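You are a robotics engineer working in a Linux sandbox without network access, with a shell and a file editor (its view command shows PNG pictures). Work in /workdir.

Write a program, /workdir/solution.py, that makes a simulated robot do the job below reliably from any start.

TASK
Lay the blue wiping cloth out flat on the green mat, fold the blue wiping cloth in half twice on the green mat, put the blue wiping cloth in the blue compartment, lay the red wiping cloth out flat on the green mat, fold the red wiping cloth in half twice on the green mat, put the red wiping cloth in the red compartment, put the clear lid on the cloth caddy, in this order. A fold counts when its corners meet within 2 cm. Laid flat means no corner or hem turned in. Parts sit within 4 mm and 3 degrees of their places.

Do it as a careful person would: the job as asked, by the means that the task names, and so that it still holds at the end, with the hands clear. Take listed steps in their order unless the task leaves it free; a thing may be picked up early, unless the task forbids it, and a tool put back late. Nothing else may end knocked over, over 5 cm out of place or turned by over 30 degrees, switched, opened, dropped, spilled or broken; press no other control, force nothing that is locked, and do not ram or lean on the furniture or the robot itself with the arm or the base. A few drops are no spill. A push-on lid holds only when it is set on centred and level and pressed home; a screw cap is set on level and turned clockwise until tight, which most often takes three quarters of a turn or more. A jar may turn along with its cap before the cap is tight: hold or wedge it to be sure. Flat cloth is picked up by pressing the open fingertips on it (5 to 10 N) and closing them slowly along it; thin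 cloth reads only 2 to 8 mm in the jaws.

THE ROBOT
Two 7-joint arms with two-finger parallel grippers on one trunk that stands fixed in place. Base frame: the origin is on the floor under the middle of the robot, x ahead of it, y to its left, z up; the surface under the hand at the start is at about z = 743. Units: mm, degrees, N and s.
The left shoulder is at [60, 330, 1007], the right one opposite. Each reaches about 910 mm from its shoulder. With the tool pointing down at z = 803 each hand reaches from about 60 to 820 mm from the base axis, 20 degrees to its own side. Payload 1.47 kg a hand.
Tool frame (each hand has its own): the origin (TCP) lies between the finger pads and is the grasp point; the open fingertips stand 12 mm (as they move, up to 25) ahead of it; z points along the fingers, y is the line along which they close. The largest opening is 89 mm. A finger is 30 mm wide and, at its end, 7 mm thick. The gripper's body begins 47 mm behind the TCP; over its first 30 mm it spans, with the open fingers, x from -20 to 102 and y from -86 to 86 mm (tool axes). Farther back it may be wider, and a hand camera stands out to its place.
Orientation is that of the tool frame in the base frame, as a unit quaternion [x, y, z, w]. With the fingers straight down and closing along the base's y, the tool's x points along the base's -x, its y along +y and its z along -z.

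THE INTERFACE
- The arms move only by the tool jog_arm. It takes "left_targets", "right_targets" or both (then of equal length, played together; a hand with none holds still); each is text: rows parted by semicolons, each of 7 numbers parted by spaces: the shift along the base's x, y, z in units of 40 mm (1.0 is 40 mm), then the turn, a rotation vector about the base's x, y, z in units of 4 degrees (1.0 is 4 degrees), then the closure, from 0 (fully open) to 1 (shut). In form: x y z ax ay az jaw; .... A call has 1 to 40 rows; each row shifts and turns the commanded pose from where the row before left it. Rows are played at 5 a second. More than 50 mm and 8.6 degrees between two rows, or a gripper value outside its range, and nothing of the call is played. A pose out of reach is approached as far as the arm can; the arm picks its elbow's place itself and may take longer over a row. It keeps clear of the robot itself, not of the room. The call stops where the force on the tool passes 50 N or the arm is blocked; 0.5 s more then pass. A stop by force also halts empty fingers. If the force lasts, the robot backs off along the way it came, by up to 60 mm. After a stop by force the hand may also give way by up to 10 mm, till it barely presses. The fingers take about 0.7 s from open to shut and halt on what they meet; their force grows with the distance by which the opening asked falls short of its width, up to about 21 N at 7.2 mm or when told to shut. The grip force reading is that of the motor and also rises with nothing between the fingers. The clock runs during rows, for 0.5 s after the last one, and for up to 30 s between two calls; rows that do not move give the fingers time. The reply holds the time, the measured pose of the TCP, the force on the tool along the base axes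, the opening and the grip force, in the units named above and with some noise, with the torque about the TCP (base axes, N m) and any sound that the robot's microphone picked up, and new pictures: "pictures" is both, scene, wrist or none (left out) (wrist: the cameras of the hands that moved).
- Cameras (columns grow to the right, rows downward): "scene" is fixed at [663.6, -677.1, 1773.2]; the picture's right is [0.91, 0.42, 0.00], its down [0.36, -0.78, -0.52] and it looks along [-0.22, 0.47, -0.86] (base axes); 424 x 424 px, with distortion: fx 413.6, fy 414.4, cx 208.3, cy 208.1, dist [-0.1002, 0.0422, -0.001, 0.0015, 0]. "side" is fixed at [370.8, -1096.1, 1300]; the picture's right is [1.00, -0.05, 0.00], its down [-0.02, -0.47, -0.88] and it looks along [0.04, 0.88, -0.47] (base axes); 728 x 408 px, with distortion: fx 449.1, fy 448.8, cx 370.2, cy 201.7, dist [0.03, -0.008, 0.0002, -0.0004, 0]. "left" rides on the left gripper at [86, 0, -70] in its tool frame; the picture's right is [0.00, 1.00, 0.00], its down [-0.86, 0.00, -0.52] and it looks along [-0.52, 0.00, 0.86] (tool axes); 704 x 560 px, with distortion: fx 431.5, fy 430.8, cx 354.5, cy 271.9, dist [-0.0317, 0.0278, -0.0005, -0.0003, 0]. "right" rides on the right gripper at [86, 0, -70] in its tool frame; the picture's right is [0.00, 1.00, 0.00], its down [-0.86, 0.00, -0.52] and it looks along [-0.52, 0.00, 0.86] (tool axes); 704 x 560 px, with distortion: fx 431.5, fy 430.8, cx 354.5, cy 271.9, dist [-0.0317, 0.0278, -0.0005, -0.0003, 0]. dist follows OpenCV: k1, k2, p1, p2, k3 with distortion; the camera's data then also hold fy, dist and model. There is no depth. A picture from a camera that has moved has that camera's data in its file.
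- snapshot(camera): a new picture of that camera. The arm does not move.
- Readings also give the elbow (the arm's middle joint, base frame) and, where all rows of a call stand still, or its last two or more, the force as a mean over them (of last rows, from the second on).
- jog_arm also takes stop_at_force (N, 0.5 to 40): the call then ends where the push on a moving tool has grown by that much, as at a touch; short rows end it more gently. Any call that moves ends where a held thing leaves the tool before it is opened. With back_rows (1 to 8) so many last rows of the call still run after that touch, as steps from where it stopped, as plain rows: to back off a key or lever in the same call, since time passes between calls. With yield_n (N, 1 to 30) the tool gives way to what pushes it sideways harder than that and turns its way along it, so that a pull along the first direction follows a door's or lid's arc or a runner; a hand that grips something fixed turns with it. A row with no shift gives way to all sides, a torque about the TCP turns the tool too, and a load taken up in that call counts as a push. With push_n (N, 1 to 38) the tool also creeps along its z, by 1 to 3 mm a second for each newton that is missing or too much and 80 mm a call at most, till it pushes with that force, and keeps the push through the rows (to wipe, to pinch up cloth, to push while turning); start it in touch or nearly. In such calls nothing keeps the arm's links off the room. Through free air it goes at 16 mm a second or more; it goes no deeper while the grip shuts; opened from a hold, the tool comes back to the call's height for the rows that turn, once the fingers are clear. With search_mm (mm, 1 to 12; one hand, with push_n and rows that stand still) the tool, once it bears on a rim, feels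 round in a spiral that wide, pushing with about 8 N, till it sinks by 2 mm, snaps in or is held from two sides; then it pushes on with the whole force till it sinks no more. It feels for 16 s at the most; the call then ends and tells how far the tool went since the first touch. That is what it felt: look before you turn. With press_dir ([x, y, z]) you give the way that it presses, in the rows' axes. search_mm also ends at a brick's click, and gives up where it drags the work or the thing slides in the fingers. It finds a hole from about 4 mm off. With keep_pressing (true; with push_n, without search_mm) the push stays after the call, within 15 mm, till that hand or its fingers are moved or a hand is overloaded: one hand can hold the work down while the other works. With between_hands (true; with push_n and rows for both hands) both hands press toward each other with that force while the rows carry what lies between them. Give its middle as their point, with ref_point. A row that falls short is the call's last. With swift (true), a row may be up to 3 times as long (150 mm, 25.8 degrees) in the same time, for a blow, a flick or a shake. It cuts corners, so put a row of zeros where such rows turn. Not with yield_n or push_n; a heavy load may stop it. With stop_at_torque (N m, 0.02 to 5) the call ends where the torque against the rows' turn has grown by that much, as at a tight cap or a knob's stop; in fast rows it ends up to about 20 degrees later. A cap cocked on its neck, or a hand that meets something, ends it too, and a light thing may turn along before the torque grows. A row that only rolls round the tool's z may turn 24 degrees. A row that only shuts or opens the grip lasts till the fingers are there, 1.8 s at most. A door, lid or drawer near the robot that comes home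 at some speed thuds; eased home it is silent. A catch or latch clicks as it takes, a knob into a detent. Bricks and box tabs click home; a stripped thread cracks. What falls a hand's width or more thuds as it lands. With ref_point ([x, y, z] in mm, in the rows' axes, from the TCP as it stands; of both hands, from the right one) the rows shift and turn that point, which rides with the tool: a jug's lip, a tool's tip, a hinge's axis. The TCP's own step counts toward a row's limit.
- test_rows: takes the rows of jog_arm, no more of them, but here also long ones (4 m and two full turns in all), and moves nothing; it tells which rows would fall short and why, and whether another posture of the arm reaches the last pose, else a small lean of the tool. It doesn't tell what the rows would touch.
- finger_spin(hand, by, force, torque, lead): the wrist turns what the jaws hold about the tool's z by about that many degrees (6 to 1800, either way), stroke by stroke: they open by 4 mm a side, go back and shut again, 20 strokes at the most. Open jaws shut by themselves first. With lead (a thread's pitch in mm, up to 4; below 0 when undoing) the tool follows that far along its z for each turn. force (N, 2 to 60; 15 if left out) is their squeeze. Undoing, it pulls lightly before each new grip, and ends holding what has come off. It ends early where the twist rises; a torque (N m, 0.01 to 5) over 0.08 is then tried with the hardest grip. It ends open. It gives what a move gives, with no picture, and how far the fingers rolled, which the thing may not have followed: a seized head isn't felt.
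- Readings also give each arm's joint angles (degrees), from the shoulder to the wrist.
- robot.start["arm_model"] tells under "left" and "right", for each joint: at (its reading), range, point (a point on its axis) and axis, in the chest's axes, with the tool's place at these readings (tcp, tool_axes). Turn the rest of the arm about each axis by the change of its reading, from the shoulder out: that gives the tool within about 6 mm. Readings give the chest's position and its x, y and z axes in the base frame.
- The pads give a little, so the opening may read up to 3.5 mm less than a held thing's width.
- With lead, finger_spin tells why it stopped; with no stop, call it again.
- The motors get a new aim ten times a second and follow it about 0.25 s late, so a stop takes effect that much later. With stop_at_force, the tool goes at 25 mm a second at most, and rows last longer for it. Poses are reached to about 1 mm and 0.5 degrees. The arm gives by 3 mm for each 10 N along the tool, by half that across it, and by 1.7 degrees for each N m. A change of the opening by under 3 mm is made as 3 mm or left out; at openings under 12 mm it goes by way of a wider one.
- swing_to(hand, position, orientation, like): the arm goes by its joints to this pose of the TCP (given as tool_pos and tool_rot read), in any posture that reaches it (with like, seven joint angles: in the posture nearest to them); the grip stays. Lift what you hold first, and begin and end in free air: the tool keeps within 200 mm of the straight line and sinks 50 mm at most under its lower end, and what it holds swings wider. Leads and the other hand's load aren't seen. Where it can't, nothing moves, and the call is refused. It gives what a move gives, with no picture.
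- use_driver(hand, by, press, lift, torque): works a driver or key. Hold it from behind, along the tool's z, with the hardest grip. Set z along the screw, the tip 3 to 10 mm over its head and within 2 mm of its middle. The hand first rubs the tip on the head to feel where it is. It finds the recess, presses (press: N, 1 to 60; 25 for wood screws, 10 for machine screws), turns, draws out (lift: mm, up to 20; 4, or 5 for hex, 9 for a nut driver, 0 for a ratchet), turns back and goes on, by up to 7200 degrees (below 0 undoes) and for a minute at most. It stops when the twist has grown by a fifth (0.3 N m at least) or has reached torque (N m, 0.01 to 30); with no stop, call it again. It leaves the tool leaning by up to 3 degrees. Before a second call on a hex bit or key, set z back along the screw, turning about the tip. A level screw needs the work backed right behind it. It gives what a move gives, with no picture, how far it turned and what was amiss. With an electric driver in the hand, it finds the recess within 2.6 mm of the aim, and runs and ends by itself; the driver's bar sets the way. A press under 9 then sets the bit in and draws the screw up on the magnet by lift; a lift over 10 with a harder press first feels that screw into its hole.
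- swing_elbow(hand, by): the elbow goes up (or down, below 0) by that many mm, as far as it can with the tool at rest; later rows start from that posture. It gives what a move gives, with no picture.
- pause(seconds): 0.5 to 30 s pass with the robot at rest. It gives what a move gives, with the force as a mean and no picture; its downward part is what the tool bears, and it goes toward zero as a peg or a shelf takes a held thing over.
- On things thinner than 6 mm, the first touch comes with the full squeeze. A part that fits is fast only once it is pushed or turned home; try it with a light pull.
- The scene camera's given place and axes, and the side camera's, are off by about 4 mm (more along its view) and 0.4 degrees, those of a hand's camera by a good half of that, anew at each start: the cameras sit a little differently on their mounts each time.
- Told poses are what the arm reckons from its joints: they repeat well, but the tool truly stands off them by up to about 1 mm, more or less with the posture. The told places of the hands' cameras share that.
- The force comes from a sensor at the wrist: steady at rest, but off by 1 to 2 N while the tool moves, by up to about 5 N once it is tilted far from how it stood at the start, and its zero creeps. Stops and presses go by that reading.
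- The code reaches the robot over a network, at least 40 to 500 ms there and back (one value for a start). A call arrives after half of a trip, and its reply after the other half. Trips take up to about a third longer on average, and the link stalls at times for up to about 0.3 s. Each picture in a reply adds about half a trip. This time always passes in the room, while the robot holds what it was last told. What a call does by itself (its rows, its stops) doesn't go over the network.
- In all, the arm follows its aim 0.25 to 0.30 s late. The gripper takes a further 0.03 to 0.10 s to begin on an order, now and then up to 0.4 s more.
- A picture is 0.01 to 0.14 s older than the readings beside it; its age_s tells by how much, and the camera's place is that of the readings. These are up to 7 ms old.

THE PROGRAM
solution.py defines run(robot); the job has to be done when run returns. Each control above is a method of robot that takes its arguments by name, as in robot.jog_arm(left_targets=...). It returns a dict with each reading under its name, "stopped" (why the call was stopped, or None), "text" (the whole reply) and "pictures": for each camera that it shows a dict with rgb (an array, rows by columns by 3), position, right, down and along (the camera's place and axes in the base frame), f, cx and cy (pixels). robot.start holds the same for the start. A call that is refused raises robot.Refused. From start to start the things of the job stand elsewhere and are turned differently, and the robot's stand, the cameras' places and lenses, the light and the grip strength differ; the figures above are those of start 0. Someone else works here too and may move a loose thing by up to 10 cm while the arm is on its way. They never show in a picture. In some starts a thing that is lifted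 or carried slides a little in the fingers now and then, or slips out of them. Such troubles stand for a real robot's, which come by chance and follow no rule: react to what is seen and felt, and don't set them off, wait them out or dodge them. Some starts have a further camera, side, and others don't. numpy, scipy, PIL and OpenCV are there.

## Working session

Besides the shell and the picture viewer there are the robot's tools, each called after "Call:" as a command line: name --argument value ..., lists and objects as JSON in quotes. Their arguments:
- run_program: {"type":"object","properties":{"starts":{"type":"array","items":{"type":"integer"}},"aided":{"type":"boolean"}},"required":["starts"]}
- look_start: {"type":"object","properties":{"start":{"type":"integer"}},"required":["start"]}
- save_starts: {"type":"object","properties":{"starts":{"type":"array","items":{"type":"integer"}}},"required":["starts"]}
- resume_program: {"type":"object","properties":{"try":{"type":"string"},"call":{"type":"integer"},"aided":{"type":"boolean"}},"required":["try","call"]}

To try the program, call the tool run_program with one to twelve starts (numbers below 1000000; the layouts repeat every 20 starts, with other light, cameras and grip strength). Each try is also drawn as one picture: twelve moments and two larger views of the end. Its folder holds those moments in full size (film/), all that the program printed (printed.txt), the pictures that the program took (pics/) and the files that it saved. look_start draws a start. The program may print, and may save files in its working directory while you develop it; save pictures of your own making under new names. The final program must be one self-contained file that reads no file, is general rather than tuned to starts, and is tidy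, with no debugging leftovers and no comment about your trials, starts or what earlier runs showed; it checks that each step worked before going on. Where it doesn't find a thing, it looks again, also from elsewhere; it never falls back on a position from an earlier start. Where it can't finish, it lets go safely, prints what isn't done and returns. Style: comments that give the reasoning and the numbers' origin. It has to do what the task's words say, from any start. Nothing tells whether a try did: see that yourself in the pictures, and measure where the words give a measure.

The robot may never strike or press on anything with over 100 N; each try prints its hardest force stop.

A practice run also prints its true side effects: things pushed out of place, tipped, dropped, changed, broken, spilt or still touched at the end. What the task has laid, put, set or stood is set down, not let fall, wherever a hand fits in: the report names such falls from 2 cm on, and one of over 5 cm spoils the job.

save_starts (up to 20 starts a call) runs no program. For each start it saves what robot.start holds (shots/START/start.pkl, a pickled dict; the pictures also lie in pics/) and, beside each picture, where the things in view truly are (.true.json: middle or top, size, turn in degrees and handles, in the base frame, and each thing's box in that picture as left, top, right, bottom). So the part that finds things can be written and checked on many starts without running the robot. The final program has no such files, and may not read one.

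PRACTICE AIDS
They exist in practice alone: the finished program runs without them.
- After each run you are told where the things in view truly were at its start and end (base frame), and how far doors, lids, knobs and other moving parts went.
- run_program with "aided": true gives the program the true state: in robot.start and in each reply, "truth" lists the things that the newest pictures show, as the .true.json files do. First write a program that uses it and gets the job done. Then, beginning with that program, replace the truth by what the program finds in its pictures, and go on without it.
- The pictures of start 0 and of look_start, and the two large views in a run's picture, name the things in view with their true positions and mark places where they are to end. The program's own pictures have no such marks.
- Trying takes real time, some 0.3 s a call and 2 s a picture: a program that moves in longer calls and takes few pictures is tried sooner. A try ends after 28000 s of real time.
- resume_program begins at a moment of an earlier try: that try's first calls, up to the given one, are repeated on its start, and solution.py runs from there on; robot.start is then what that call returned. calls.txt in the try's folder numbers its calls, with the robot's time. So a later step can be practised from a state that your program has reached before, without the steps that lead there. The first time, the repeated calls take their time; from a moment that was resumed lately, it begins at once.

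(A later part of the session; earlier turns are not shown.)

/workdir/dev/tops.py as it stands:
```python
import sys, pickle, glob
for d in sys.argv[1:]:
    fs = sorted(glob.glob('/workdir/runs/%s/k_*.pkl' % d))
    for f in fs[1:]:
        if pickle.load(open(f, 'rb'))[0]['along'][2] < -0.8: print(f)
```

Call:
run_program --starts '[0,1,2,3,4,5,6,8,9,12,15,18]' --aided true

```text
start 0: the program ran to its end; ended at 352 s after 160 calls; force stops 0; side effects: none; picture: runs/020_start0/film.png
truly, at the start (base frame, mm): blue wiping cloth middle [359.0, 297.0, 758.0], its own corners [[318.0, 390.0, 741.0], [330.0, 300.0, 741.0], [330.0, 194.0, 744.0], [427.0, 345.0, 742.0]], 29% lying open; green mat top [439.0, 45.0, 743.0], turned -90.0 degrees; blue compartment top [343.0, -260.0, 744.0], turned -90.0 degrees; red wiping cloth middle [624.0, 358.0, 760.0], its own corners [[542.0, 401.0, 756.0], [606.0, 356.0, 743.0], [594.0, 309.0, 741.0], [680.0, 435.0, 741.0]], 25% lying open; red compartment top [524.0, -260.0, 744.0], turned -90.0 degrees; clear lid middle [522.0, -513.0, 758.0], turned -87.0 degrees; cloth caddy middle [434.0, -260.0, 765.0], turned -90.0 degrees
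truly, at the end (base frame, mm): blue wiping cloth middle [462.0, 27.0, 752.0], its own corners [[567.0, 126.0, 752.0], [386.0, 20.0, 765.0], [410.0, -138.0, 752.0], [421.0, 85.0, 744.0]], 40% lying open; green mat top [439.0, 45.0, 743.0], turned -90.0 degrees; blue compartment top [343.0, -260.0, 744.0], turned -90.0 degrees; red wiping cloth middle [624.0, 358.0, 760.0], its own corners [[542.0, 401.0, 756.0], [606.0, 356.0, 743.0], [594.0, 309.0, 741.0], [680.0, 435.0, 741.0]], 25% lying open; red compartment top [524.0, -260.0, 744.0], turned -90.0 degrees; clear lid middle [522.0, -513.0, 758.0], turned -87.0 degrees; cloth caddy middle [434.0, -260.0, 765.0], turned -90.0 degrees

start 1: the program ran to its end; ended at 646 s after 292 calls; force stops 0; side effects: none; picture: runs/020_start1/film.png
truly, at the start (base frame, mm): blue wiping cloth middle [406.0, 331.0, 759.0], its own corners [[426.0, 430.0, 741.0], [394.0, 341.0, 741.0], [334.0, 267.0, 741.0], [490.0, 344.0, 743.0]], 27% lying open; green mat top [489.0, 45.0, 743.0], turned -90.0 degrees; blue compartment top [393.0, -260.0, 744.0], turned -90.0 degrees; red wiping cloth middle [675.0, 355.0, 761.0], its own corners [[596.0, 407.0, 753.0], [653.0, 348.0, 742.0], [639.0, 307.0, 741.0], [724.0, 436.0, 741.0]], 23% lying open; red compartment top [574.0, -260.0, 744.0], turned -90.0 degrees; clear lid middle [556.0, -461.0, 758.0], turned -90.0 degrees; cloth caddy middle [484.0, -260.0, 765.0], turned -90.0 degrees
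truly, at the end (base frame, mm): blue wiping cloth middle [410.0, 48.0, 744.0], its own corners [[253.0, 163.0, 742.0], [299.0, -110.0, 744.0], [567.0, -66.0, 744.0], [522.0, 207.0, 744.0]], 100% lying open; green mat top [489.0, 45.0, 743.0], turned -90.0 degrees; blue compartment top [393.0, -260.0, 744.0], turned -90.0 degrees; red wiping cloth middle [675.0, 355.0, 761.0], its own corners [[596.0, 407.0, 753.0], [653.0, 348.0, 742.0], [639.0, 307.0, 741.0], [724.0, 436.0, 741.0]], 23% lying open; red compartment top [574.0, -260.0, 744.0], turned -90.0 degrees; clear lid middle [556.0, -461.0, 758.0], turned -90.0 degrees; cloth caddy middle [484.0, -260.0, 765.0], turned -90.0 degrees

start 2: the program ran to its end; ended at 644 s after 292 calls; force stops 0; side effects: none; picture: runs/020_start2/film.png
truly, at the start (base frame, mm): blue wiping cloth middle [317.0, 279.0, 758.0], its own corners [[283.0, 380.0, 743.0], [291.0, 293.0, 741.0], [276.0, 185.0, 744.0], [418.0, 328.0, 742.0]], 30% lying open; green mat top [439.0, 45.0, 743.0], turned -90.0 degrees; blue compartment top [343.0, -260.0, 744.0], turned -90.0 degrees; red wiping cloth middle [605.0, 362.0, 760.0], its own corners [[525.0, 429.0, 749.0], [582.0, 366.0, 741.0], [586.0, 322.0, 747.0], [673.0, 443.0, 741.0]], 28% lying open; red compartment top [524.0, -260.0, 744.0], turned -90.0 degrees; clear lid middle [533.0, -492.0, 758.0], turned -95.0 degrees; cloth caddy middle [434.0, -260.0, 765.0], turned -90.0 degrees
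truly, at the end (base frame, mm): blue wiping cloth middle [343.0, 33.0, 744.0], its own corners [[228.0, 188.0, 742.0], [189.0, -86.0, 741.0], [462.0, -122.0, 744.0], [497.0, 151.0, 744.0]], 100% lying open; green mat top [439.0, 45.0, 743.0], turned -90.0 degrees; blue compartment top [343.0, -260.0, 744.0], turned -90.0 degrees; red wiping cloth middle [605.0, 362.0, 760.0], its own corners [[525.0, 429.0, 749.0], [582.0, 366.0, 741.0], [586.0, 322.0, 747.0], [673.0, 443.0, 741.0]], 28% lying open; red compartment top [524.0, -260.0, 744.0], turned -90.0 degrees; clear lid middle [533.0, -492.0, 758.0], turned -95.0 degrees; cloth caddy middle [434.0, -260.0, 765.0], turned -90.0 degrees

start 3: the program ran to its end; ended at 564 s after 236 calls; force stops 1, the hardest at 52 N; side effects: none; picture: runs/020_start3/film.png
truly, at the start (base frame, mm): blue wiping cloth middle [280.0, 179.0, 758.0], its own corners [[286.0, 290.0, 741.0], [258.0, 182.0, 741.0], [214.0, 115.0, 741.0], [388.0, 184.0, 743.0]], 30% lying open; green mat top [439.0, -55.0, 743.0], turned -90.0 degrees; blue compartment top [343.0, -360.0, 744.0], turned -90.0 degrees; red wiping cloth middle [579.0, 225.0, 759.0], its own corners [[477.0, 246.0, 757.0], [551.0, 223.0, 741.0], [566.0, 167.0, 746.0], [604.0, 341.0, 741.0]], 32% lying open; red compartment top [524.0, -360.0, 744.0], turned -90.0 degrees; clear lid middle [418.0, -594.0, 758.0], turned -91.0 degrees; cloth caddy middle [434.0, -360.0, 765.0], turned -90.0 degrees
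truly, at the end (base frame, mm): blue wiping cloth middle [359.0, -26.0, 758.0], its own corners [[234.0, -94.0, 743.0], [385.0, -6.0, 795.0], [526.0, -53.0, 744.0], [343.0, 10.0, 747.0]], 23% lying open; green mat top [439.0, -55.0, 743.0], turned -90.0 degrees; blue compartment top [343.0, -360.0, 744.0], turned -90.0 degrees; red wiping cloth middle [579.0, 225.0, 759.0], its own corners [[477.0, 246.0, 757.0], [551.0, 223.0, 741.0], [566.0, 167.0, 746.0], [604.0, 341.0, 741.0]], 32% lying open; red compartment top [524.0, -360.0, 744.0], turned -90.0 degrees; clear lid middle [418.0, -594.0, 758.0], turned -91.0 degrees; cloth caddy middle [434.0, -360.0, 765.0], turned -90.0 degrees

start 4: the program ran to its end; ended at 649 s after 272 calls; force stops 0; side effects: none; picture: runs/020_start4/film.png
truly, at the start (base frame, mm): blue wiping cloth middle [440.0, 383.0, 759.0], its own corners [[444.0, 487.0, 741.0], [427.0, 390.0, 741.0], [369.0, 328.0, 743.0], [533.0, 374.0, 741.0]], 27% lying open; green mat top [539.0, 145.0, 743.0], turned -90.0 degrees; blue compartment top [443.0, -160.0, 744.0], turned -90.0 degrees; red wiping cloth middle [751.0, 495.0, 757.0], its own corners [[664.0, 463.0, 755.0], [734.0, 455.0, 741.0], [844.0, 410.0, 741.0], [742.0, 634.0, 741.0]], 35% lying open; red compartment top [624.0, -160.0, 744.0], turned -90.0 degrees; clear lid middle [584.0, -417.0, 758.0], turned -86.0 degrees; cloth caddy middle [534.0, -160.0, 765.0], turned -90.0 degrees
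truly, at the end (base frame, mm): blue wiping cloth middle [589.0, 116.0, 755.0], its own corners [[512.0, 39.0, 749.0], [496.0, 107.0, 753.0], [597.0, 104.0, 744.0], [655.0, 239.0, 750.0]], 41% lying open; green mat top [539.0, 145.0, 743.0], turned -90.0 degrees; blue compartment top [443.0, -160.0, 744.0], turned -90.0 degrees; red wiping cloth middle [751.0, 495.0, 757.0], its own corners [[664.0, 463.0, 755.0], [734.0, 455.0, 741.0], [844.0, 410.0, 741.0], [742.0, 634.0, 741.0]], 35% lying open; red compartment top [624.0, -160.0, 744.0], turned -90.0 degrees; clear lid middle [584.0, -417.0, 758.0], turned -86.0 degrees; cloth caddy middle [534.0, -160.0, 765.0], turned -90.0 degrees

start 5: the program ran to its end; ended at 357 s after 137 calls; force stops 0; side effects: none; picture: runs/020_start5/film.png
truly, at the start (base frame, mm): blue wiping cloth middle [346.0, 195.0, 759.0], its own corners [[327.0, 291.0, 742.0], [310.0, 200.0, 741.0], [291.0, 136.0, 754.0], [440.0, 225.0, 741.0]], 27% lying open; green mat top [439.0, -55.0, 743.0], turned -90.0 degrees; blue compartment top [343.0, -360.0, 744.0], turned -90.0 degrees; red wiping cloth middle [567.0, 252.0, 757.0], its own corners [[482.0, 272.0, 756.0], [549.0, 259.0, 741.0], [542.0, 180.0, 754.0], [548.0, 350.0, 741.0]], 28% lying open; red compartment top [524.0, -360.0, 744.0], turned -90.0 degrees; clear lid middle [407.0, -617.0, 758.0], turned -91.0 degrees; cloth caddy middle [434.0, -360.0, 765.0], turned -90.0 degrees
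truly, at the end (base frame, mm): blue wiping cloth middle [357.0, -49.0, 754.0], its own corners [[186.0, -49.0, 739.0], [341.0, -83.0, 755.0], [482.0, 5.0, 746.0], [335.0, -74.0, 774.0]], 27% lying open; green mat top [439.0, -55.0, 743.0], turned -90.0 degrees; blue compartment top [343.0, -360.0, 744.0], turned -90.0 degrees; red wiping cloth middle [567.0, 252.0, 757.0], its own corners [[482.0, 272.0, 756.0], [549.0, 259.0, 741.0], [542.0, 180.0, 754.0], [548.0, 350.0, 741.0]], 28% lying open; clear lid middle [407.0, -617.0, 758.0], turned -91.0 degrees; cloth caddy middle [434.0, -360.0, 765.0], turned -90.0 degrees

start 6: the program ran to its end; ended at 929 s after 391 calls; force stops 0; side effects: none; picture: runs/020_start6/film.png
truly, at the start (base frame, mm): blue wiping cloth middle [380.0, 222.0, 761.0], its own corners [[375.0, 323.0, 742.0], [357.0, 235.0, 741.0], [310.0, 164.0, 744.0], [489.0, 216.0, 741.0]], 28% lying open; green mat top [489.0, -5.0, 743.0], turned -90.0 degrees; blue compartment top [393.0, -310.0, 744.0], turned -90.0 degrees; red wiping cloth middle [665.0, 290.0, 759.0], its own corners [[588.0, 335.0, 760.0], [605.0, 293.0, 741.0], [630.0, 219.0, 745.0], [706.0, 367.0, 741.0]], 24% lying open; red compartment top [574.0, -310.0, 744.0], turned -90.0 degrees; clear lid middle [481.0, -561.0, 758.0], turned -88.0 degrees; cloth caddy middle [484.0, -310.0, 765.0], turned -90.0 degrees
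truly, at the end (base frame, mm): blue wiping cloth middle [430.0, 3.0, 746.0], its own corners [[545.0, -135.0, 746.0], [564.0, 131.0, 745.0], [341.0, 134.0, 758.0], [328.0, -131.0, 756.0]], 78% lying open; green mat top [489.0, -5.0, 743.0], turned -90.0 degrees; blue compartment top [393.0, -310.0, 744.0], turned -90.0 degrees; red wiping cloth middle [665.0, 290.0, 759.0], its own corners [[588.0, 335.0, 760.0], [605.0, 293.0, 741.0], [630.0, 219.0, 745.0], [706.0, 367.0, 741.0]], 24% lying open; red compartment top [574.0, -310.0, 744.0], turned -90.0 degrees; clear lid middle [481.0, -561.0, 758.0], turned -88.0 degrees; cloth caddy middle [484.0, -310.0, 765.0], turned -90.0 degrees

start 8: the program ran to its end; ended at 766 s after 340 calls; force stops 0; side effects: none; picture: runs/020_start8/film.png
truly, at the start (base frame, mm): blue wiping cloth middle [274.0, 417.0, 759.0], its own corners [[286.0, 525.0, 741.0], [253.0, 416.0, 741.0], [206.0, 345.0, 741.0], [368.0, 432.0, 745.0]], 29% lying open; green mat top [439.0, 95.0, 743.0], turned -90.0 degrees; blue compartment top [343.0, -210.0, 744.0], turned -90.0 degrees; red wiping cloth middle [597.0, 417.0, 758.0], its own corners [[507.0, 458.0, 748.0], [578.0, 415.0, 741.0], [562.0, 361.0, 757.0], [634.0, 527.0, 741.0]], 28% lying open; red compartment top [524.0, -210.0, 744.0], turned -90.0 degrees; clear lid middle [416.0, -436.0, 758.0], turned -85.0 degrees; cloth caddy middle [434.0, -210.0, 765.0], turned -90.0 degrees
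truly, at the end (base frame, mm): blue wiping cloth middle [545.0, 86.0, 745.0], its own corners [[388.0, -24.0, 744.0], [440.0, 244.0, 745.0], [676.0, 209.0, 741.0], [658.0, -69.0, 741.0]], 93% lying open; green mat top [439.0, 95.0, 743.0], turned -90.0 degrees; blue compartment top [343.0, -210.0, 744.0], turned -90.0 degrees; red wiping cloth middle [597.0, 417.0, 758.0], its own corners [[507.0, 458.0, 748.0], [578.0, 415.0, 741.0], [562.0, 361.0, 757.0], [634.0, 527.0, 741.0]], 28% lying open; red compartment top [524.0, -210.0, 744.0], turned -90.0 degrees; clear lid middle [416.0, -436.0, 758.0], turned -85.0 degrees; cloth caddy middle [434.0, -210.0, 765.0], turned -90.0 degrees

start 9: the program ran to its end; ended at 815 s after 309 calls; force stops 0; side effects: none; picture: runs/020_start9/film.png
truly, at the start (base frame, mm): blue wiping cloth middle [399.0, 304.0, 759.0], its own corners [[400.0, 412.0, 741.0], [376.0, 311.0, 741.0], [351.0, 237.0, 741.0], [498.0, 325.0, 744.0]], 27% lying open; green mat top [489.0, -5.0, 743.0], turned -90.0 degrees; blue compartment top [393.0, -310.0, 744.0], turned -90.0 degrees; red wiping cloth middle [669.0, 304.0, 760.0], its own corners [[585.0, 366.0, 759.0], [635.0, 308.0, 741.0], [641.0, 241.0, 754.0], [706.0, 395.0, 741.0]], 28% lying open; red compartment top [574.0, -310.0, 744.0], turned -90.0 degrees; clear lid middle [491.0, -554.0, 758.0], turned -83.0 degrees; cloth caddy middle [484.0, -310.0, 765.0], turned -90.0 degrees
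truly, at the end (base frame, mm): blue wiping cloth middle [396.0, -301.0, 761.0], its own corners [[354.0, -239.0, 745.0], [337.0, -240.0, 755.0], [324.0, -288.0, 745.0], [356.0, -291.0, 745.0]], 19% lying open; green mat top [489.0, -5.0, 743.0], turned -90.0 degrees; blue compartment top [393.0, -310.0, 744.0], turned -90.0 degrees; red wiping cloth middle [538.0, 4.0, 745.0], its own corners [[392.0, 131.0, 744.0], [661.0, 153.0, 744.0], [683.0, -124.0, 747.0], [423.0, -131.0, 750.0]], 99% lying open; red compartment top [574.0, -310.0, 744.0], turned -90.0 degrees; clear lid middle [491.0, -554.0, 758.0], turned -83.0 degrees; cloth caddy middle [484.0, -310.0, 765.0], turned -90.0 degrees

start 12: the program ran to its end; ended at 433 s after 178 calls; force stops 0; side effects: none; picture: runs/020_start12/film.png
truly, at the start (base frame, mm): blue wiping cloth middle [376.0, 362.0, 759.0], its own corners [[345.0, 463.0, 741.0], [335.0, 367.0, 741.0], [344.0, 269.0, 744.0], [462.0, 399.0, 741.0]], 30% lying open; green mat top [439.0, 145.0, 743.0], turned -90.0 degrees; blue compartment top [344.0, -160.0, 744.0], turned -90.0 degrees; red wiping cloth middle [606.0, 490.0, 761.0], its own corners [[511.0, 478.0, 768.0], [571.0, 473.0, 741.0], [582.0, 427.0, 772.0], [568.0, 596.0, 741.0]], 26% lying open; red compartment top [525.0, -160.0, 744.0], turned -90.0 degrees; clear lid middle [500.0, -418.0, 758.0], turned -88.0 degrees; cloth caddy middle [434.0, -160.0, 765.0], turned -90.0 degrees
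truly, at the end (base frame, mm): blue wiping cloth middle [468.0, 136.0, 753.0], its own corners [[406.0, 37.0, 744.0], [425.0, 123.0, 758.0], [433.0, 154.0, 744.0], [511.0, 237.0, 751.0]], 32% lying open; green mat top [439.0, 145.0, 743.0], turned -90.0 degrees; blue compartment top [344.0, -160.0, 744.0], turned -90.0 degrees; red wiping cloth middle [606.0, 490.0, 761.0], its own corners [[511.0, 478.0, 768.0], [571.0, 473.0, 741.0], [582.0, 427.0, 772.0], [568.0, 596.0, 741.0]], 26% lying open; red compartment top [525.0, -160.0, 744.0], turned -90.0 degrees; clear lid middle [500.0, -418.0, 758.0], turned -88.0 degrees; cloth caddy middle [434.0, -160.0, 765.0], turned -90.0 degrees

start 15: the program ran to its end; ended at 463 s after 200 calls; force stops 0; side effects: none; picture: runs/020_start15/film.png
truly, at the start (base frame, mm): blue wiping cloth middle [325.0, 379.0, 758.0], its own corners [[262.0, 475.0, 741.0], [302.0, 383.0, 741.0], [345.0, 272.0, 741.0], [403.0, 447.0, 744.0]], 32% lying open; green mat top [489.0, 95.0, 743.0], turned -90.0 degrees; blue compartment top [394.0, -210.0, 744.0], turned -90.0 degrees; red wiping cloth middle [627.0, 399.0, 760.0], its own corners [[541.0, 434.0, 758.0], [605.0, 409.0, 741.0], [594.0, 339.0, 741.0], [683.0, 490.0, 741.0]], 25% lying open; red compartment top [575.0, -210.0, 744.0], turned -90.0 degrees; clear lid middle [525.0, -470.0, 758.0], turned -90.0 degrees; cloth caddy middle [484.0, -210.0, 765.0], turned -90.0 degrees
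truly, at the end (base frame, mm): blue wiping cloth middle [397.0, -215.0, 760.0], its own corners [[384.0, -146.0, 746.0], [377.0, -156.0, 749.0], [365.0, -152.0, 745.0], [355.0, -217.0, 745.0]], 19% lying open; green mat top [489.0, 95.0, 743.0], turned -90.0 degrees; blue compartment top [394.0, -210.0, 744.0], turned -90.0 degrees; red wiping cloth middle [567.0, -212.0, 760.0], its own corners [[515.0, -135.0, 745.0], [506.0, -154.0, 770.0], [557.0, -156.0, 745.0], [521.0, -160.0, 745.0]], 21% lying open; red compartment top [575.0, -210.0, 744.0], turned -90.0 degrees; clear lid middle [525.0, -470.0, 758.0], turned -90.0 degrees; cloth caddy middle [484.0, -210.0, 765.0], turned -90.0 degrees

start 18: the program ran to its end; ended at 561 s after 243 calls; force stops 0; side effects: none; picture: runs/020_start18/film.png
truly, at the start (base frame, mm): blue wiping cloth middle [370.0, 269.0, 760.0], its own corners [[350.0, 374.0, 741.0], [355.0, 271.0, 741.0], [321.0, 217.0, 741.0], [471.0, 305.0, 743.0]], 28% lying open; green mat top [489.0, -5.0, 743.0], turned -90.0 degrees; blue compartment top [393.0, -310.0, 744.0], turned -90.0 degrees; red wiping cloth middle [699.0, 309.0, 760.0], its own corners [[618.0, 362.0, 774.0], [673.0, 319.0, 741.0], [656.0, 252.0, 748.0], [759.0, 389.0, 741.0]], 27% lying open; red compartment top [574.0, -310.0, 744.0], turned -90.0 degrees; clear lid middle [614.0, -548.0, 758.0], turned -97.0 degrees; cloth caddy middle [484.0, -310.0, 765.0], turned -90.0 degrees
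truly, at the end (base frame, mm): blue wiping cloth middle [468.0, -3.0, 747.0], its own corners [[398.0, 134.0, 744.0], [413.0, 136.0, 744.0], [415.0, -143.0, 744.0], [397.0, -141.0, 744.0]], 51% lying open; green mat top [489.0, -5.0, 743.0], turned -90.0 degrees; blue compartment top [393.0, -310.0, 744.0], turned -90.0 degrees; red wiping cloth middle [699.0, 309.0, 760.0], its own corners [[618.0, 362.0, 774.0], [673.0, 319.0, 741.0], [656.0, 252.0, 748.0], [759.0, 389.0, 741.0]], 27% lying open; red compartment top [574.0, -310.0, 744.0], turned -90.0 degrees; clear lid middle [614.0, -548.0, 758.0], turned -97.0 degrees; cloth caddy middle [484.0, -310.0, 765.0], turned -90.0 degrees
```

```bash
cd /workdir; grep -h -E "^R[123]" runs/020_*/log.txt | cut -c1-230 | sort; for d in runs/020_*; do echo $d $(grep -c unfurl $d/log.txt) unfurls $(grep -c FLAT $d/log.txt) flat $(tail -1 $d/log.txt); done; grep -h Trouble: runs/020_*/log.txt | sort | uniq -c; sed -n 2p runs/020_start0/log.txt
```

```text
R1 lean=0 shallow=4 taut=-1 step=20 back=0 bias=0 [[15, 2, 0], [-18, 2, 0]] sides [144, 282, 134, 278] cut 7 dent 5 area 0.497 at [463, -1] -0
R1 lean=25 shallow=7 taut=3 step=40 back=0 bias=0 [[6, 1, -1], [-7, 6, 0]] sides [137, 282, 140, 274] cut 5 dent 6 area 0.490 at [445, 76] +0
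R1 lean=40 shallow=4 taut=-1 step=20 back=0 bias=0 [[-13, -7, 0], [8, 9, 0]] sides [138, 276, 138, 274] cut 3 dent 6 area 0.485 at [443, -7] +1
R1 lean=40 shallow=7 taut=3 step=20 back=0 bias=0 [[-12, 11, -8], [-5, 3, -1]] sides [139, 265, 139, 290] cut 9 dent 9 area 0.489 at [447, 80] -0
R2 lean=25 shallow=4 w=75 press=10 step=20 23 [[4, 11, -4], [2, 2, 3], [-5, -1, 3], [-2, -11, -1]] sides [145, 134, 139, 152] cut 12 dent 8 area 0.258 at [467, 60] -2
R2 lean=40 shallow=4 w=60 press=10 step=40 26 [[-5, 16, -3], [0, -2, 8], [0, -10, -2], [4, -4, -2]] sides [149, 139, 140, 160] cut 8 dent 7 area 0.275 at [467, 63] -0
R2 lean=40 shallow=4 w=60 press=10 step=40 46 [[14, 13, 0], [-3, -2, 0], [-21, -17, 0], [9, 5, 0]] sides [155, 147, 135, 150] cut 15 dent 12 area 0.272 at [464, -30] -1
R3 w=60 press=14 turn=90 77 [[14, 22, 0], [7, 12, 3], [-5, 16, -1], [-15, -49, -1]] [393, -212] {'name': 'blue wiping cloth', 'centre': [397.0, -215.0, 760.0], 'corners': [[360.0, -294.0, 745.0], [453.0, -265.0, 761.0], [435.0, -1
R3 w=80 press=14 turn=0 57 [[11, 26, -2], [-6, 24, 8], [-19, -24, -2], [13, -26, -2]] [392, -308] {'name': 'blue wiping cloth', 'centre': [396.0, -301.0, 761.0], 'corners': [[459.0, -343.0, 751.0], [467.0, -255.0, 752.0], [337.0, 
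R3 w=80 press=8 turn=90 57 [[-10, 16, -6], [-19, -3, 19], [32, -5, -6], [-4, -9, -6]] [574, -212] {'name': 'red wiping cloth', 'centre': [567.0, -212.0, 760.0], 'corners': [[523.0, -276.0, 746.0], [624.0, -272.0, 749.0], [613.0, -
runs/020_start0 5 unfurls 0 flat real 2089
runs/020_start1 1 unfurls 2 flat real 2103
runs/020_start12 6 unfurls 0 flat real 2244
runs/020_start15 3 unfurls 2 flat real 2048
runs/020_start18 2 unfurls 2 flat real 1939
runs/020_start2 1 unfurls 2 flat real 2188
runs/020_start3 9 unfurls 0 flat real 2574
runs/020_start4 10 unfurls 1 flat real 2953
runs/020_start5 5 unfurls 0 flat real 2033
runs/020_start6 3 unfurls 2 flat real 3327
runs/020_start8 2 unfurls 2 flat real 2347
runs/020_start9 2 unfurls 2 flat real 2979
      8 <run_path>.Trouble: an arm fell short of its way
     10 <run_path>.Trouble: the blue cloth does not come flat
      5 <run_path>.Trouble: the hands hold the cloth too near together
      1 <run_path>.Trouble: the hands would touch each other
      1 <run_path>.Trouble: the red cloth does not come flat
      3 <run_path>.Trouble: the right hand holds no cloth
/workdir/runs/020_start0
```

```bash
cd /workdir; grep -v -E " pic |hang|laid|raise|File|\^\^" runs/020_start1/log.txt | cut -c1-150 | head -70
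```

```text
clock 01:53:16
/workdir/runs/020_start1
     seen sides [127, 163, 131, 184] cut 43 dent 59 area 0.240 at [411, 311] -5
  8s << lay_by_edge None 426,430,-2 394,341,-2 334,267,-2 490,344,0 0.27
  8s >> unfurl 426,430,-2 394,341,-2 334,267,-2 490,344,0 0.27
  8s >> trail 426,430,-2 394,341,-2 334,267,-2 490,344,0 0.27
     pinch l [461, 322] y85 w2.4 F [(4.4, 742.7)]
     pinch r [303, 187] y-252 w2.8 F [(2.2, 744.7)]
span 289
     pinch l [450, 52] y137 w2.4 F [(5.3, 744.7)]
span 226
     pinch l [541, 143] y84 w2.8 r [516, -94] y-276 w2.8 F [(3.4, 744.7), (4.8, 744.4)]
 98s << lay_by_edge 1 379,167,1 381,-104,1 600,-102,5 600,172,5 0.82
     seen sides [231, 277, 231, 280] cut 6 dent 4 area 0.817 at [491, 35] +1
103s >> smooth_edge 379,167,1 381,-104,1 600,-102,5 600,172,5 0.82
     seen sides [223, 282, 224, 278] cut 5 dent 4 area 0.800 at [553, 35] +0
     pinch l [466, 153] y91 w2.4 r [468, -80] y-269 w2.4 F [(6.0, 744.6), (5.1, 744.6)]
139s << lay_by_edge -1 287,158,2 324,-107,1 590,-73,1 550,201,1 0.98
     seen sides [255, 291, 284, 270] cut 14 dent 21 area 0.955 at [440, 44] +8
146s >> smooth_edge 287,158,2 324,-107,1 590,-73,1 550,201,1 0.98
     seen sides [255, 297, 284, 260] cut 21 dent 17 area 0.942 at [415, 51] +15
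     pinch l [486, 193] y105 w2.8 r [547, -34] y-255 w2.4 F [(5.7, 744.6), (4.6, 744.8)]
178s << lay_by_edge 1 378,174,1 375,-100,1 598,-100,8 598,175,9 0.8
     seen sides [225, 283, 226, 281] cut 5 dent 4 area 0.814 at [487, 38] +0
183s >> smooth_edge 378,174,1 375,-100,1 598,-100,8 598,175,9 0.8
     seen sides [227, 283, 224, 281] cut 4 dent 3 area 0.812 at [549, 37] -2
     pinch l [464, 160] y89 w2.8 r [459, -79] y-271 w2.8 F [(7.5, 744.5), (4.3, 744.5)]
219s << lay_by_edge -1 331,174,1 313,-99,1 571,-113,1 583,165,1 0.94
     seen sides [259, 284, 268, 281] cut 8 dent 5 area 0.948 at [448, 32] -3
226s >> smooth_edge 331,174,1 313,-99,1 571,-113,1 583,165,1 0.94
     seen sides [269, 280, 275, 285] cut 9 dent 11 area 0.979 at [431, 36] -3
240s >> smooth_edge 301,180,1 288,-97,-1 556,-110,1 573,166,1 1.0
     seen sides [267, 282, 272, 284] cut 10 dent 11 area 0.971 at [418, 42] -2
     pinch l [531, 160] y87 w2.8 r [520, -83] y-273 w2.8 F [(10.6, 744.6), (3.8, 744.8)]
275s << lay_by_edge 1 344,148,1 380,-128,1 598,-101,3 597,175,1 0.87
     seen sides [260, 270, 228, 294] cut 15 dent 15 area 0.874 at [477, 30] +7
281s >> smooth_edge 344,148,1 380,-128,1 598,-101,3 597,175,1 0.87
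     seen sides [277, 273, 228, 291] cut 15 dent 15 area 0.896 at [526, 21] +15
299s >> smooth_edge 371,114,1 451,-153,-2 661,-95,3 632,182,1 0.9
     seen sides [279, 271, 231, 292] cut 14 dent 14 area 0.907 at [565, 17] +23
     pinch l [628, 170] y105 w2.8 r [691, -65] y-255 w2.4 F [(1.5, 744.8), (2.0, 744.6)]
333s << lay_by_edge 1 380,177,2 377,-102,1 598,-105,3 600,172,10 0.82
     seen sides [228, 278, 227, 286] cut 6 dent 4 area 0.821 at [487, 38] -1
338s >> smooth_edge 380,177,2 377,-102,1 598,-105,3 600,172,10 0.82
     seen sides [227, 280, 227, 285] cut 6 dent 4 area 0.821 at [550, 37] -1
    cloth = job.lay_flat(c); say(arms, 'FLAT')
<run_path>.Trouble: the blue cloth does not come flat
355s >> recover 442,177,2 438,-102,1 660,-106,3 663,172,9 0.82
     seen sides [227, 281, 227, 285] cut 5 dent 3 area 0.821 at [549, 38] -1
     pinch l [465, 162] y89 w2.4 r [462, -83] y-271 w2.4 F [(5.5, 744.9), (3.4, 744.5)]
376s << lay_by_edge -1 294,166,1 323,-107,1 581,-90,1 557,188,1 0.96
     seen sides [255, 287, 274, 275] cut 12 dent 16 area 0.946 at [440, 39] +4
383s >> smooth_edge 294,166,1 323,-107,1 581,-90,1 557,188,1 0.96
     seen sides [252, 293, 283, 267] cut 27 dent 21 area 0.947 at [415, 46] +10
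     pinch l [498, 187] y100 w2.8 r [539, -53] y-260 w2.4 F [(3.9, 744.6), (3.7, 744.7)]
414s << lay_by_edge 1 378,175,2 381,-104,1 599,-105,2 600,172,8 0.79
     seen sides [228, 282, 221, 284] cut 5 dent 3 area 0.811 at [489, 37] -0
419s >> smooth_edge 378,175,2 381,-104,1 599,-104,2 600,172,8 0.79
     seen sides [227, 282, 223, 283] cut 4 dent 3 area 0.813 at [553, 34] -0
     pinch l [466, 157] y91 w2.8 r [469, -86] y-269 w2.8 F [(7.7, 744.4), (3.7, 744.7)]
453s << lay_by_edge -1 333,176,1 315,-101,1 573,-114,1 584,164,1 0.95
     seen sides [259, 284, 267, 282] cut 6 dent 7 area 0.947 at [449, 31] -3
458s >> smooth_edge 333,176,1 315,-101,1 573,-114,1 584,164,1 0.95
     seen sides [265, 281, 278, 284] cut 8 dent 12 area 0.977 at [434, 31] -2
473s >> smooth_edge 300,175,1 291,-103,1 563,-113,1 572,165,1 1.0
     seen sides [258, 282, 274, 285] cut 11 dent 15 area 0.960 at [417, 38] +0
     pinch l [524, 162] y90 w2.4 r [523, -82] y-270 w2.4 F [(9.0, 744.6), (4.6, 744.7)]
509s << lay_by_edge 1 352,165,1 368,-113,1 590,-102,3 601,175,1 0.87
     seen sides [259, 278, 226, 289] cut 8 dent 8 area 0.873 at [478, 37] +3
513s >> smooth_edge 352,165,1 368,-113,1 590,-102,3 601,175,1 0.87
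```

```bash
cd /workdir; grep -E " pic " runs/020_start1/log.txt | head -14 | cut -c1-100; R=190 PLAIN=1 python3 dev/show.py 4 380 runs/020_start1/k_{06,07,08,09,10,11,12,13}.pkl
```

```text
  5s pic 1 right 426,430,-2 394,341,-2 334,267,-2 490,344,0 0.27
  8s pic 2 left 426,430,-2 394,341,-2 334,267,-2 490,344,0 0.27
 19s pic 3 right 492,134,155 463,13,81 542,57,173 506,117,353 0.16
 32s pic 4 right 384,277,-2 311,170,1 455,212,4 425,443,-2 0.45
 56s pic 5 left 419,47,1 592,-122,11 552,7,1 632,205,5 0.47
 78s pic 6 right 329,169,1 333,-92,7 540,-117,1 567,154,6 0.84
103s pic 7 right 379,167,1 381,-104,1 600,-102,5 600,172,5 0.82
119s pic 8 right 443,166,1 445,-103,1 664,-103,3 662,174,6 0.79
143s pic 9 right 287,158,2 324,-107,1 590,-73,1 550,201,1 0.98
146s pic 10 right 287,158,2 324,-107,1 590,-73,1 550,201,1 0.98
158s pic 11 right 241,148,-2 311,-114,1 576,-46,1 504,222,1 0.99
183s pic 12 right 378,174,1 375,-100,1 598,-100,8 598,175,9 0.8
199s pic 13 right 442,175,1 436,-98,1 655,-106,4 663,171,8 0.81
223s pic 14 right 331,174,1 313,-99,1 571,-113,1 583,165,1 0.94
```

View /workdir/t.png

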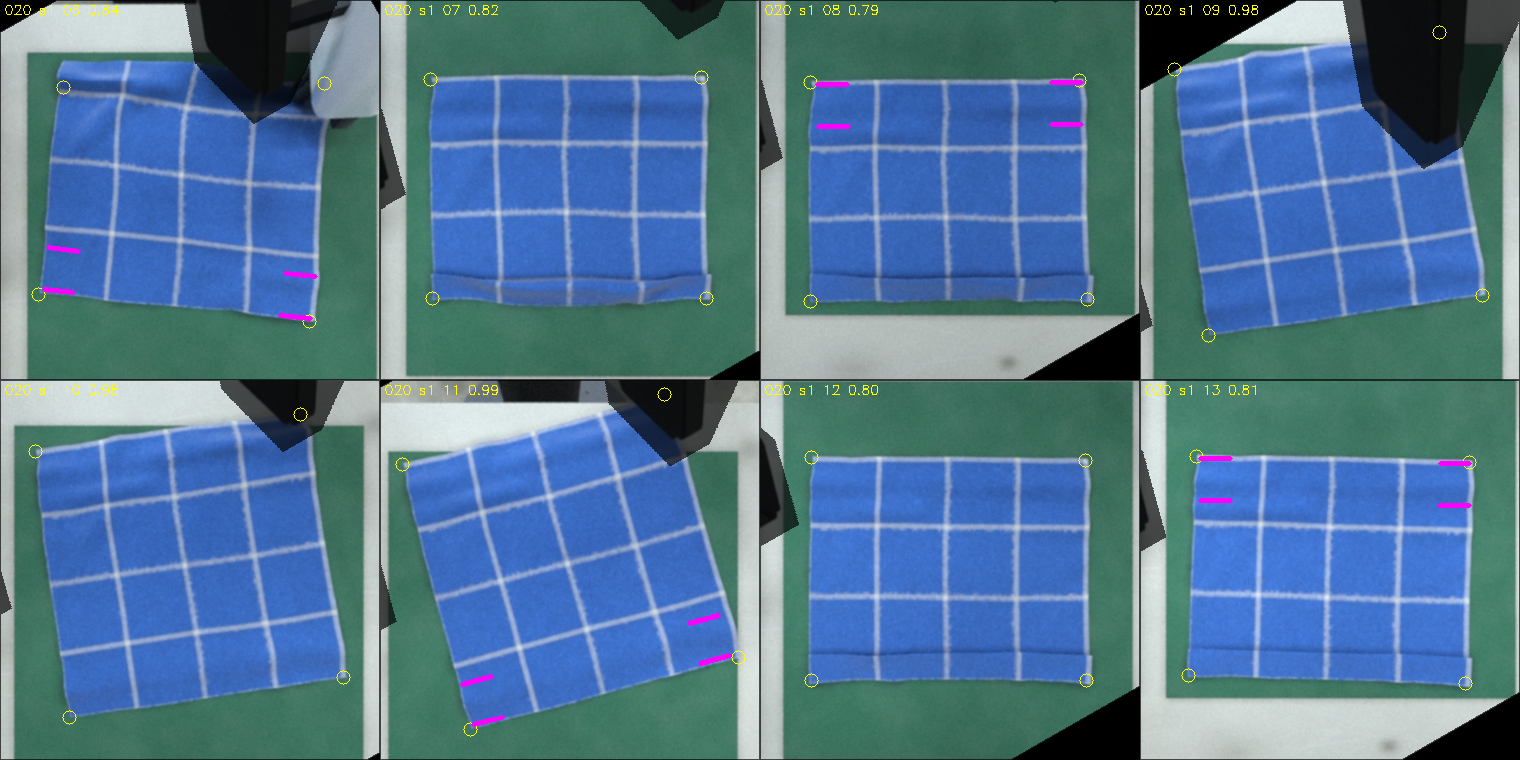

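```bash
cd /workdir; for w in 1 -1; do echo way $w; for d in runs/020_*; do echo -n "${d##*start}: "; grep -E "<< lay_by_edge $w " $d/log.txt | awk '{printf "%s ", $NF}'; echo; done; done; grep -B3 -E "<< lay_by_edge (-1|1) " runs/020_start1/log.txt | head -16 | cut -c1-160; cat runs/020_start1/times.txt | awk '{s+=$4; r+=$6} END {print s, r}'
```

```text
way 1
0: 
1: 0.82 0.8 0.87 0.82 0.79 0.87 0.88 
12: 
15: 0.95 0.91 
18: 0.88 0.83 0.88 0.91 0.98 
2: 0.79 0.8 0.81 0.81 0.8 0.81 
3: 0.78 0.78 
4: 0.88 
5: 
6: 0.88 0.92 0.79 0.82 0.86 0.82 0.86 
8: 0.89 0.82 0.9 0.91 0.88 0.84 0.82 0.82 
9: 0.96 0.95 0.95 0.95 0.95 0.95 
way -1
0: 
1: 0.98 0.94 0.96 0.95 0.96 
12: 
15: 
18: 0.96 0.97 
2: 0.96 0.8 0.95 0.94 0.95 0.94 
3: 
4: 0.9 
5: 
6: 0.96 0.97 0.96 0.94 0.78 
8: 0.93 0.91 0.92 0.92 
9: 0.94 0.88 
     pinch l [541, 143] y84 w2.8 r [516, -94] y-276 w2.8 F [(3.4, 744.7), (4.8, 744.4)]
 91s    hang l(212,156,243)w2.8 r(212,-82,242)w2.8 196,166,9 227,-98,21 217,-101,229 219,171,230 0.1
 96s    laid l(569,156,3)w2.8 r(569,-81,3)w3.2 360,167,2 362,-104,1 584,-101,1 583,170,1 0.83
 98s << lay_by_edge 1 379,167,1 381,-104,1 600,-102,5 600,172,5 0.82
--
     pinch l [466, 153] y91 w2.4 r [468, -80] y-269 w2.4 F [(6.0, 744.6), (5.1, 744.6)]
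132s    hang l(719,154,242)w2.4 r(719,-79,243)w2.4 713,168,230 717,-99,228 713,-104,8 700,171,8 0.11
137s    laid l(363,153,3)w2.4 r(363,-78,2)w2.4 350,167,1 350,-99,1 586,-93,1 570,184,1 0.85
139s << lay_by_edge -1 287,158,2 324,-107,1 590,-73,1 550,201,1 0.98
--
     pinch l [486, 193] y105 w2.8 r [547, -34] y-255 w2.4 F [(5.7, 744.6), (4.6, 744.8)]
170s    hang l(210,154,242)w2.8 r(212,-80,243)w2.4 181,172,9 226,-95,10 216,-100,229 217,176,228 0.11
176s    laid l(568,154,3)w2.8 r(569,-79,3)w2.4 361,174,1 358,-100,1 583,-99,1 583,175,3 0.82
178s << lay_by_edge 1 378,174,1 375,-100,1 598,-100,8 598,175,9 0.8
--
     pinch l [464, 160] y89 w2.8 r [459, -79] y-271 w2.8 F [(7.5, 744.5), (4.3, 744.5)]
646 2012.3
```

```bash
cd /workdir; for s in 0 3 4 5 12; do echo == $s; grep -E "span|unfurl|Trouble:|<< lay_by_edge -?1|FLAT|R1" runs/020_start$s/log.txt | sed -E 's/ [-0-9]+,[-0-9]+,[-0-9]+//g; s/<run_path>.Trouble://; s/>> //; s/<< lay_by_edge/LAY/' | cut -c1-44 | tr '\n' '|'; echo; done
```

```text
== 0
  7s unfurl 0.29|span 316|span 196|span 157| an arm fell short of its way|106s unfurl 0.22|138s unfurl 0.2|span 280|span 235|span 184|span 227|span 193| an arm fell short of its way|273s unfurl 0.49| the hands would touch each other|292s unfurl 0.33|span 228| an arm fell short of its way|
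== 3
 10s unfurl 0.3|span 308|span 197|100s LAY 1 0.78|141s LAY 1 0.78|177s unfurl 0.86|span 280|span 221|255s unfurl 0.88|span 235|span 135|  File "solution.py", line 795, in unfurl| the hands hold the cloth too near together|327s unfurl 0.53|364s unfurl 0.35|span 241|span 202|440s unfurl 0.48|474s unfurl 0.42|span 320|span 152|span 137|  File "solution.py", line 795, in unfurl| the hands hold the cloth too near together|
== 4
  8s unfurl 0.27| the right hand holds no cloth| 56s unfurl 0.19| 90s unfurl 0.3|span 303|143s unfurl 0.3|176s unfurl 0.23|span 296|span 229|266s LAY 1 0.88|326s LAY -1 0.9|366s unfurl 0.96|    cloth = job.lay_flat(c); say(arms, 'FLAT| the blue cloth does not come flat|401s unfurl 0.46|span 217|453s unfurl 0.33|span 245|509s unfurl 0.3|span 297|span 189|585s unfurl 0.7|span 282| an arm fell short of its way|
== 5
  9s unfurl 0.27|span 206| an arm fell short of its way| 72s unfurl 0.34|span 347|span 205|span 184|span 220| the right hand holds no cloth|224s unfurl 0.27|264s unfurl 0.22|span 319|span 163|span 116|  File "solution.py", line 795, in unfurl| the hands hold the cloth too near together|
== 12
 10s unfurl 0.3|span 263|span 184|span 149|  File "solution.py", line 795, in unfurl| the hands hold the cloth too near together|100s unfurl 0.24|span 227|span 204|span 182|span 285|span 181| an arm fell short of its way|253s unfurl 0.46|span 300|span 149|  File "solution.py", line 795, in unfurl| the hands hold the cloth too near together|323s unfurl 0.41|span 305|span 188|span 281| an arm fell short of its way|
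```

```bash
cd /workdir; R=230 python3 dev/show.py 6 270 $(python3 dev/tops.py 020_start0 | head -6) $(python3 dev/tops.py 020_start12 | head -6) $(python3 dev/tops.py 020_start5 | head -6) $(python3 dev/tops.py 020_start4 | head -6); grep -h -B7 "fell short of" runs/020_*/log.txt | grep -E "hang|laid|span|in [a-z_]+$" | cut -c1-90 | head -20; grep -h -v "None$" runs/020_*/times.txt | awk 'NF>6' | cut -d' ' -f7- | sort | uniq -c
```

```text
span 157
 83s    hang l(168,114,239)w1.6 r(169,-43,239)w6.0 168,-61,231 156,27,68 171,-17,251 218,7
 88s    laid l(542,114,6)w1.6 r(543,-43,3)w5.3 542,-61,1 372,18,1 550,-27,18 484,81,1 0.31
  File "solution.py", line 218, in move
span 193
253s    hang l(167,132,239)w3.9 r(170,-61,240)w3.9 154,135,234 184,-72,225 162,-91,25 175,
258s    laid l(543,131,4)w3.9 r(543,-60,4)w3.9 528,134,2 564,-72,2 336,-87,4 394,137,1 0.7
  File "solution.py", line 218, in move
span 228
332s    hang l(168,148,239)w3.2 r(169,-79,240)w3.7 169,156,239 168,-98,263 185,-120,38 186
337s    laid l(542,147,3)w3.2 r(543,-77,4)w3.7 543,156,3 542,-95,27 369,-136,1 387,107,1 0
  File "solution.py", line 218, in move
span 181
226s    hang l(165,219,238)w2.4 r(165,38,239)w2.4 131,237,196 144,207,114 149,-23,70 153,4
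231s    laid l(540,219,5)w2.4 r(539,39,3)w2.4 511,218,1 440,217,32 359,-6,2 532,42,0 0.55
  File "solution.py", line 218, in move
span 281
412s    hang l(165,269,191)w2.4 r(166,-11,192)w2.4 170,96,44 179,-16,185 205,175,57 164,27
417s    laid l(541,269,4)w2.4 r(540,-10,3)w2.4 447,76,1 555,-14,1 440,188,5 530,270,1 0.41
  File "solution.py", line 218, in move
      1 stopped in row 1 (left hand): the force on the tool changed by as much as was asked; the commanded pose now lies on the row's line, as far along as the tool got
      2 stopped in row 10 (left hand): the force on the tool changed by as much as was asked; the commanded pose now lies on the row's line, as far along as the tool got
      2 stopped in row 10 (right hand): the force on the tool changed by as much as was asked; the commanded pose now lies on the row's line, as far along as the tool got
      2 stopped in row 11 (left hand): the force on the tool changed by as much as was asked; the commanded pose now lies on the row's line, as far along as the tool got
      1 stopped in row 16 (left hand): the force on the tool changed by as much as was asked; the commanded pose now lies on the row's line, as far along as the tool got
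      1 stopped in row 2 (left hand): the force on the tool changed by as much as was asked; the commanded pose now lies on the row's line, as far along as the tool got
      5 stopped in row 3 (right hand): the force on the tool changed by as much as was asked; the commanded pose now lies on the row's line, as far along as the tool got
     15 stopped in row 4 (left hand): the force on the tool changed by as much as was asked; the commanded pose now lies on the row's line, as far along as the tool got
     10 stopped in row 4 (right hand): the force on the tool changed by as much as was asked; the commanded pose now lies on the row's line, as far along as the tool got
      4 stopped in row 5 (left hand): the force on the tool changed by as much as was asked; the commanded pose now lies on the row's line, as far along as the tool got
      6 stopped in row 5 (right hand): the force on the tool changed by as much as was asked; the commanded pose now lies on the row's line, as far along as the tool got
      1 stopped in row 5 (right hand): the force on the tool passed its limit at 52 N (the readings are from after the stop); the commanded pose is now the measured one
      1 stopped in row 6 (left hand): the force on the tool changed by as much as was asked; the commanded pose now lies on the row's line, as far along as the tool got
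      4 stopped in row 6 (right hand): the force on the tool changed by as much as was asked; the commanded pose now lies on the row's line, as far along as the tool got
      5 stopped in row 7 (left hand): the force on the tool changed by as much as was asked; the commanded pose now lies on the row's line, as far along as the tool got
      7 stopped in row 7 (right hand): the force on the tool changed by as much as was asked; the commanded pose now lies on the row's line, as far along as the tool got
      8 stopped in row 8 (left hand): the force on the tool changed by as much as was asked; the commanded pose now lies on the row's line, as far along as the tool got
      3 stopped in row 8 (right hand): the force on the tool changed by as much as was asked; the commanded pose now lies on the row's line, as far along as the tool got
      5 stopped in row 9 (left hand): the force on the tool changed by as much as was asked; the commanded pose now lies on the row's line, as far along as the tool got
      1 stopped in row 9 (right hand): the held thing left the tool; the commanded pose is now the measured one
```

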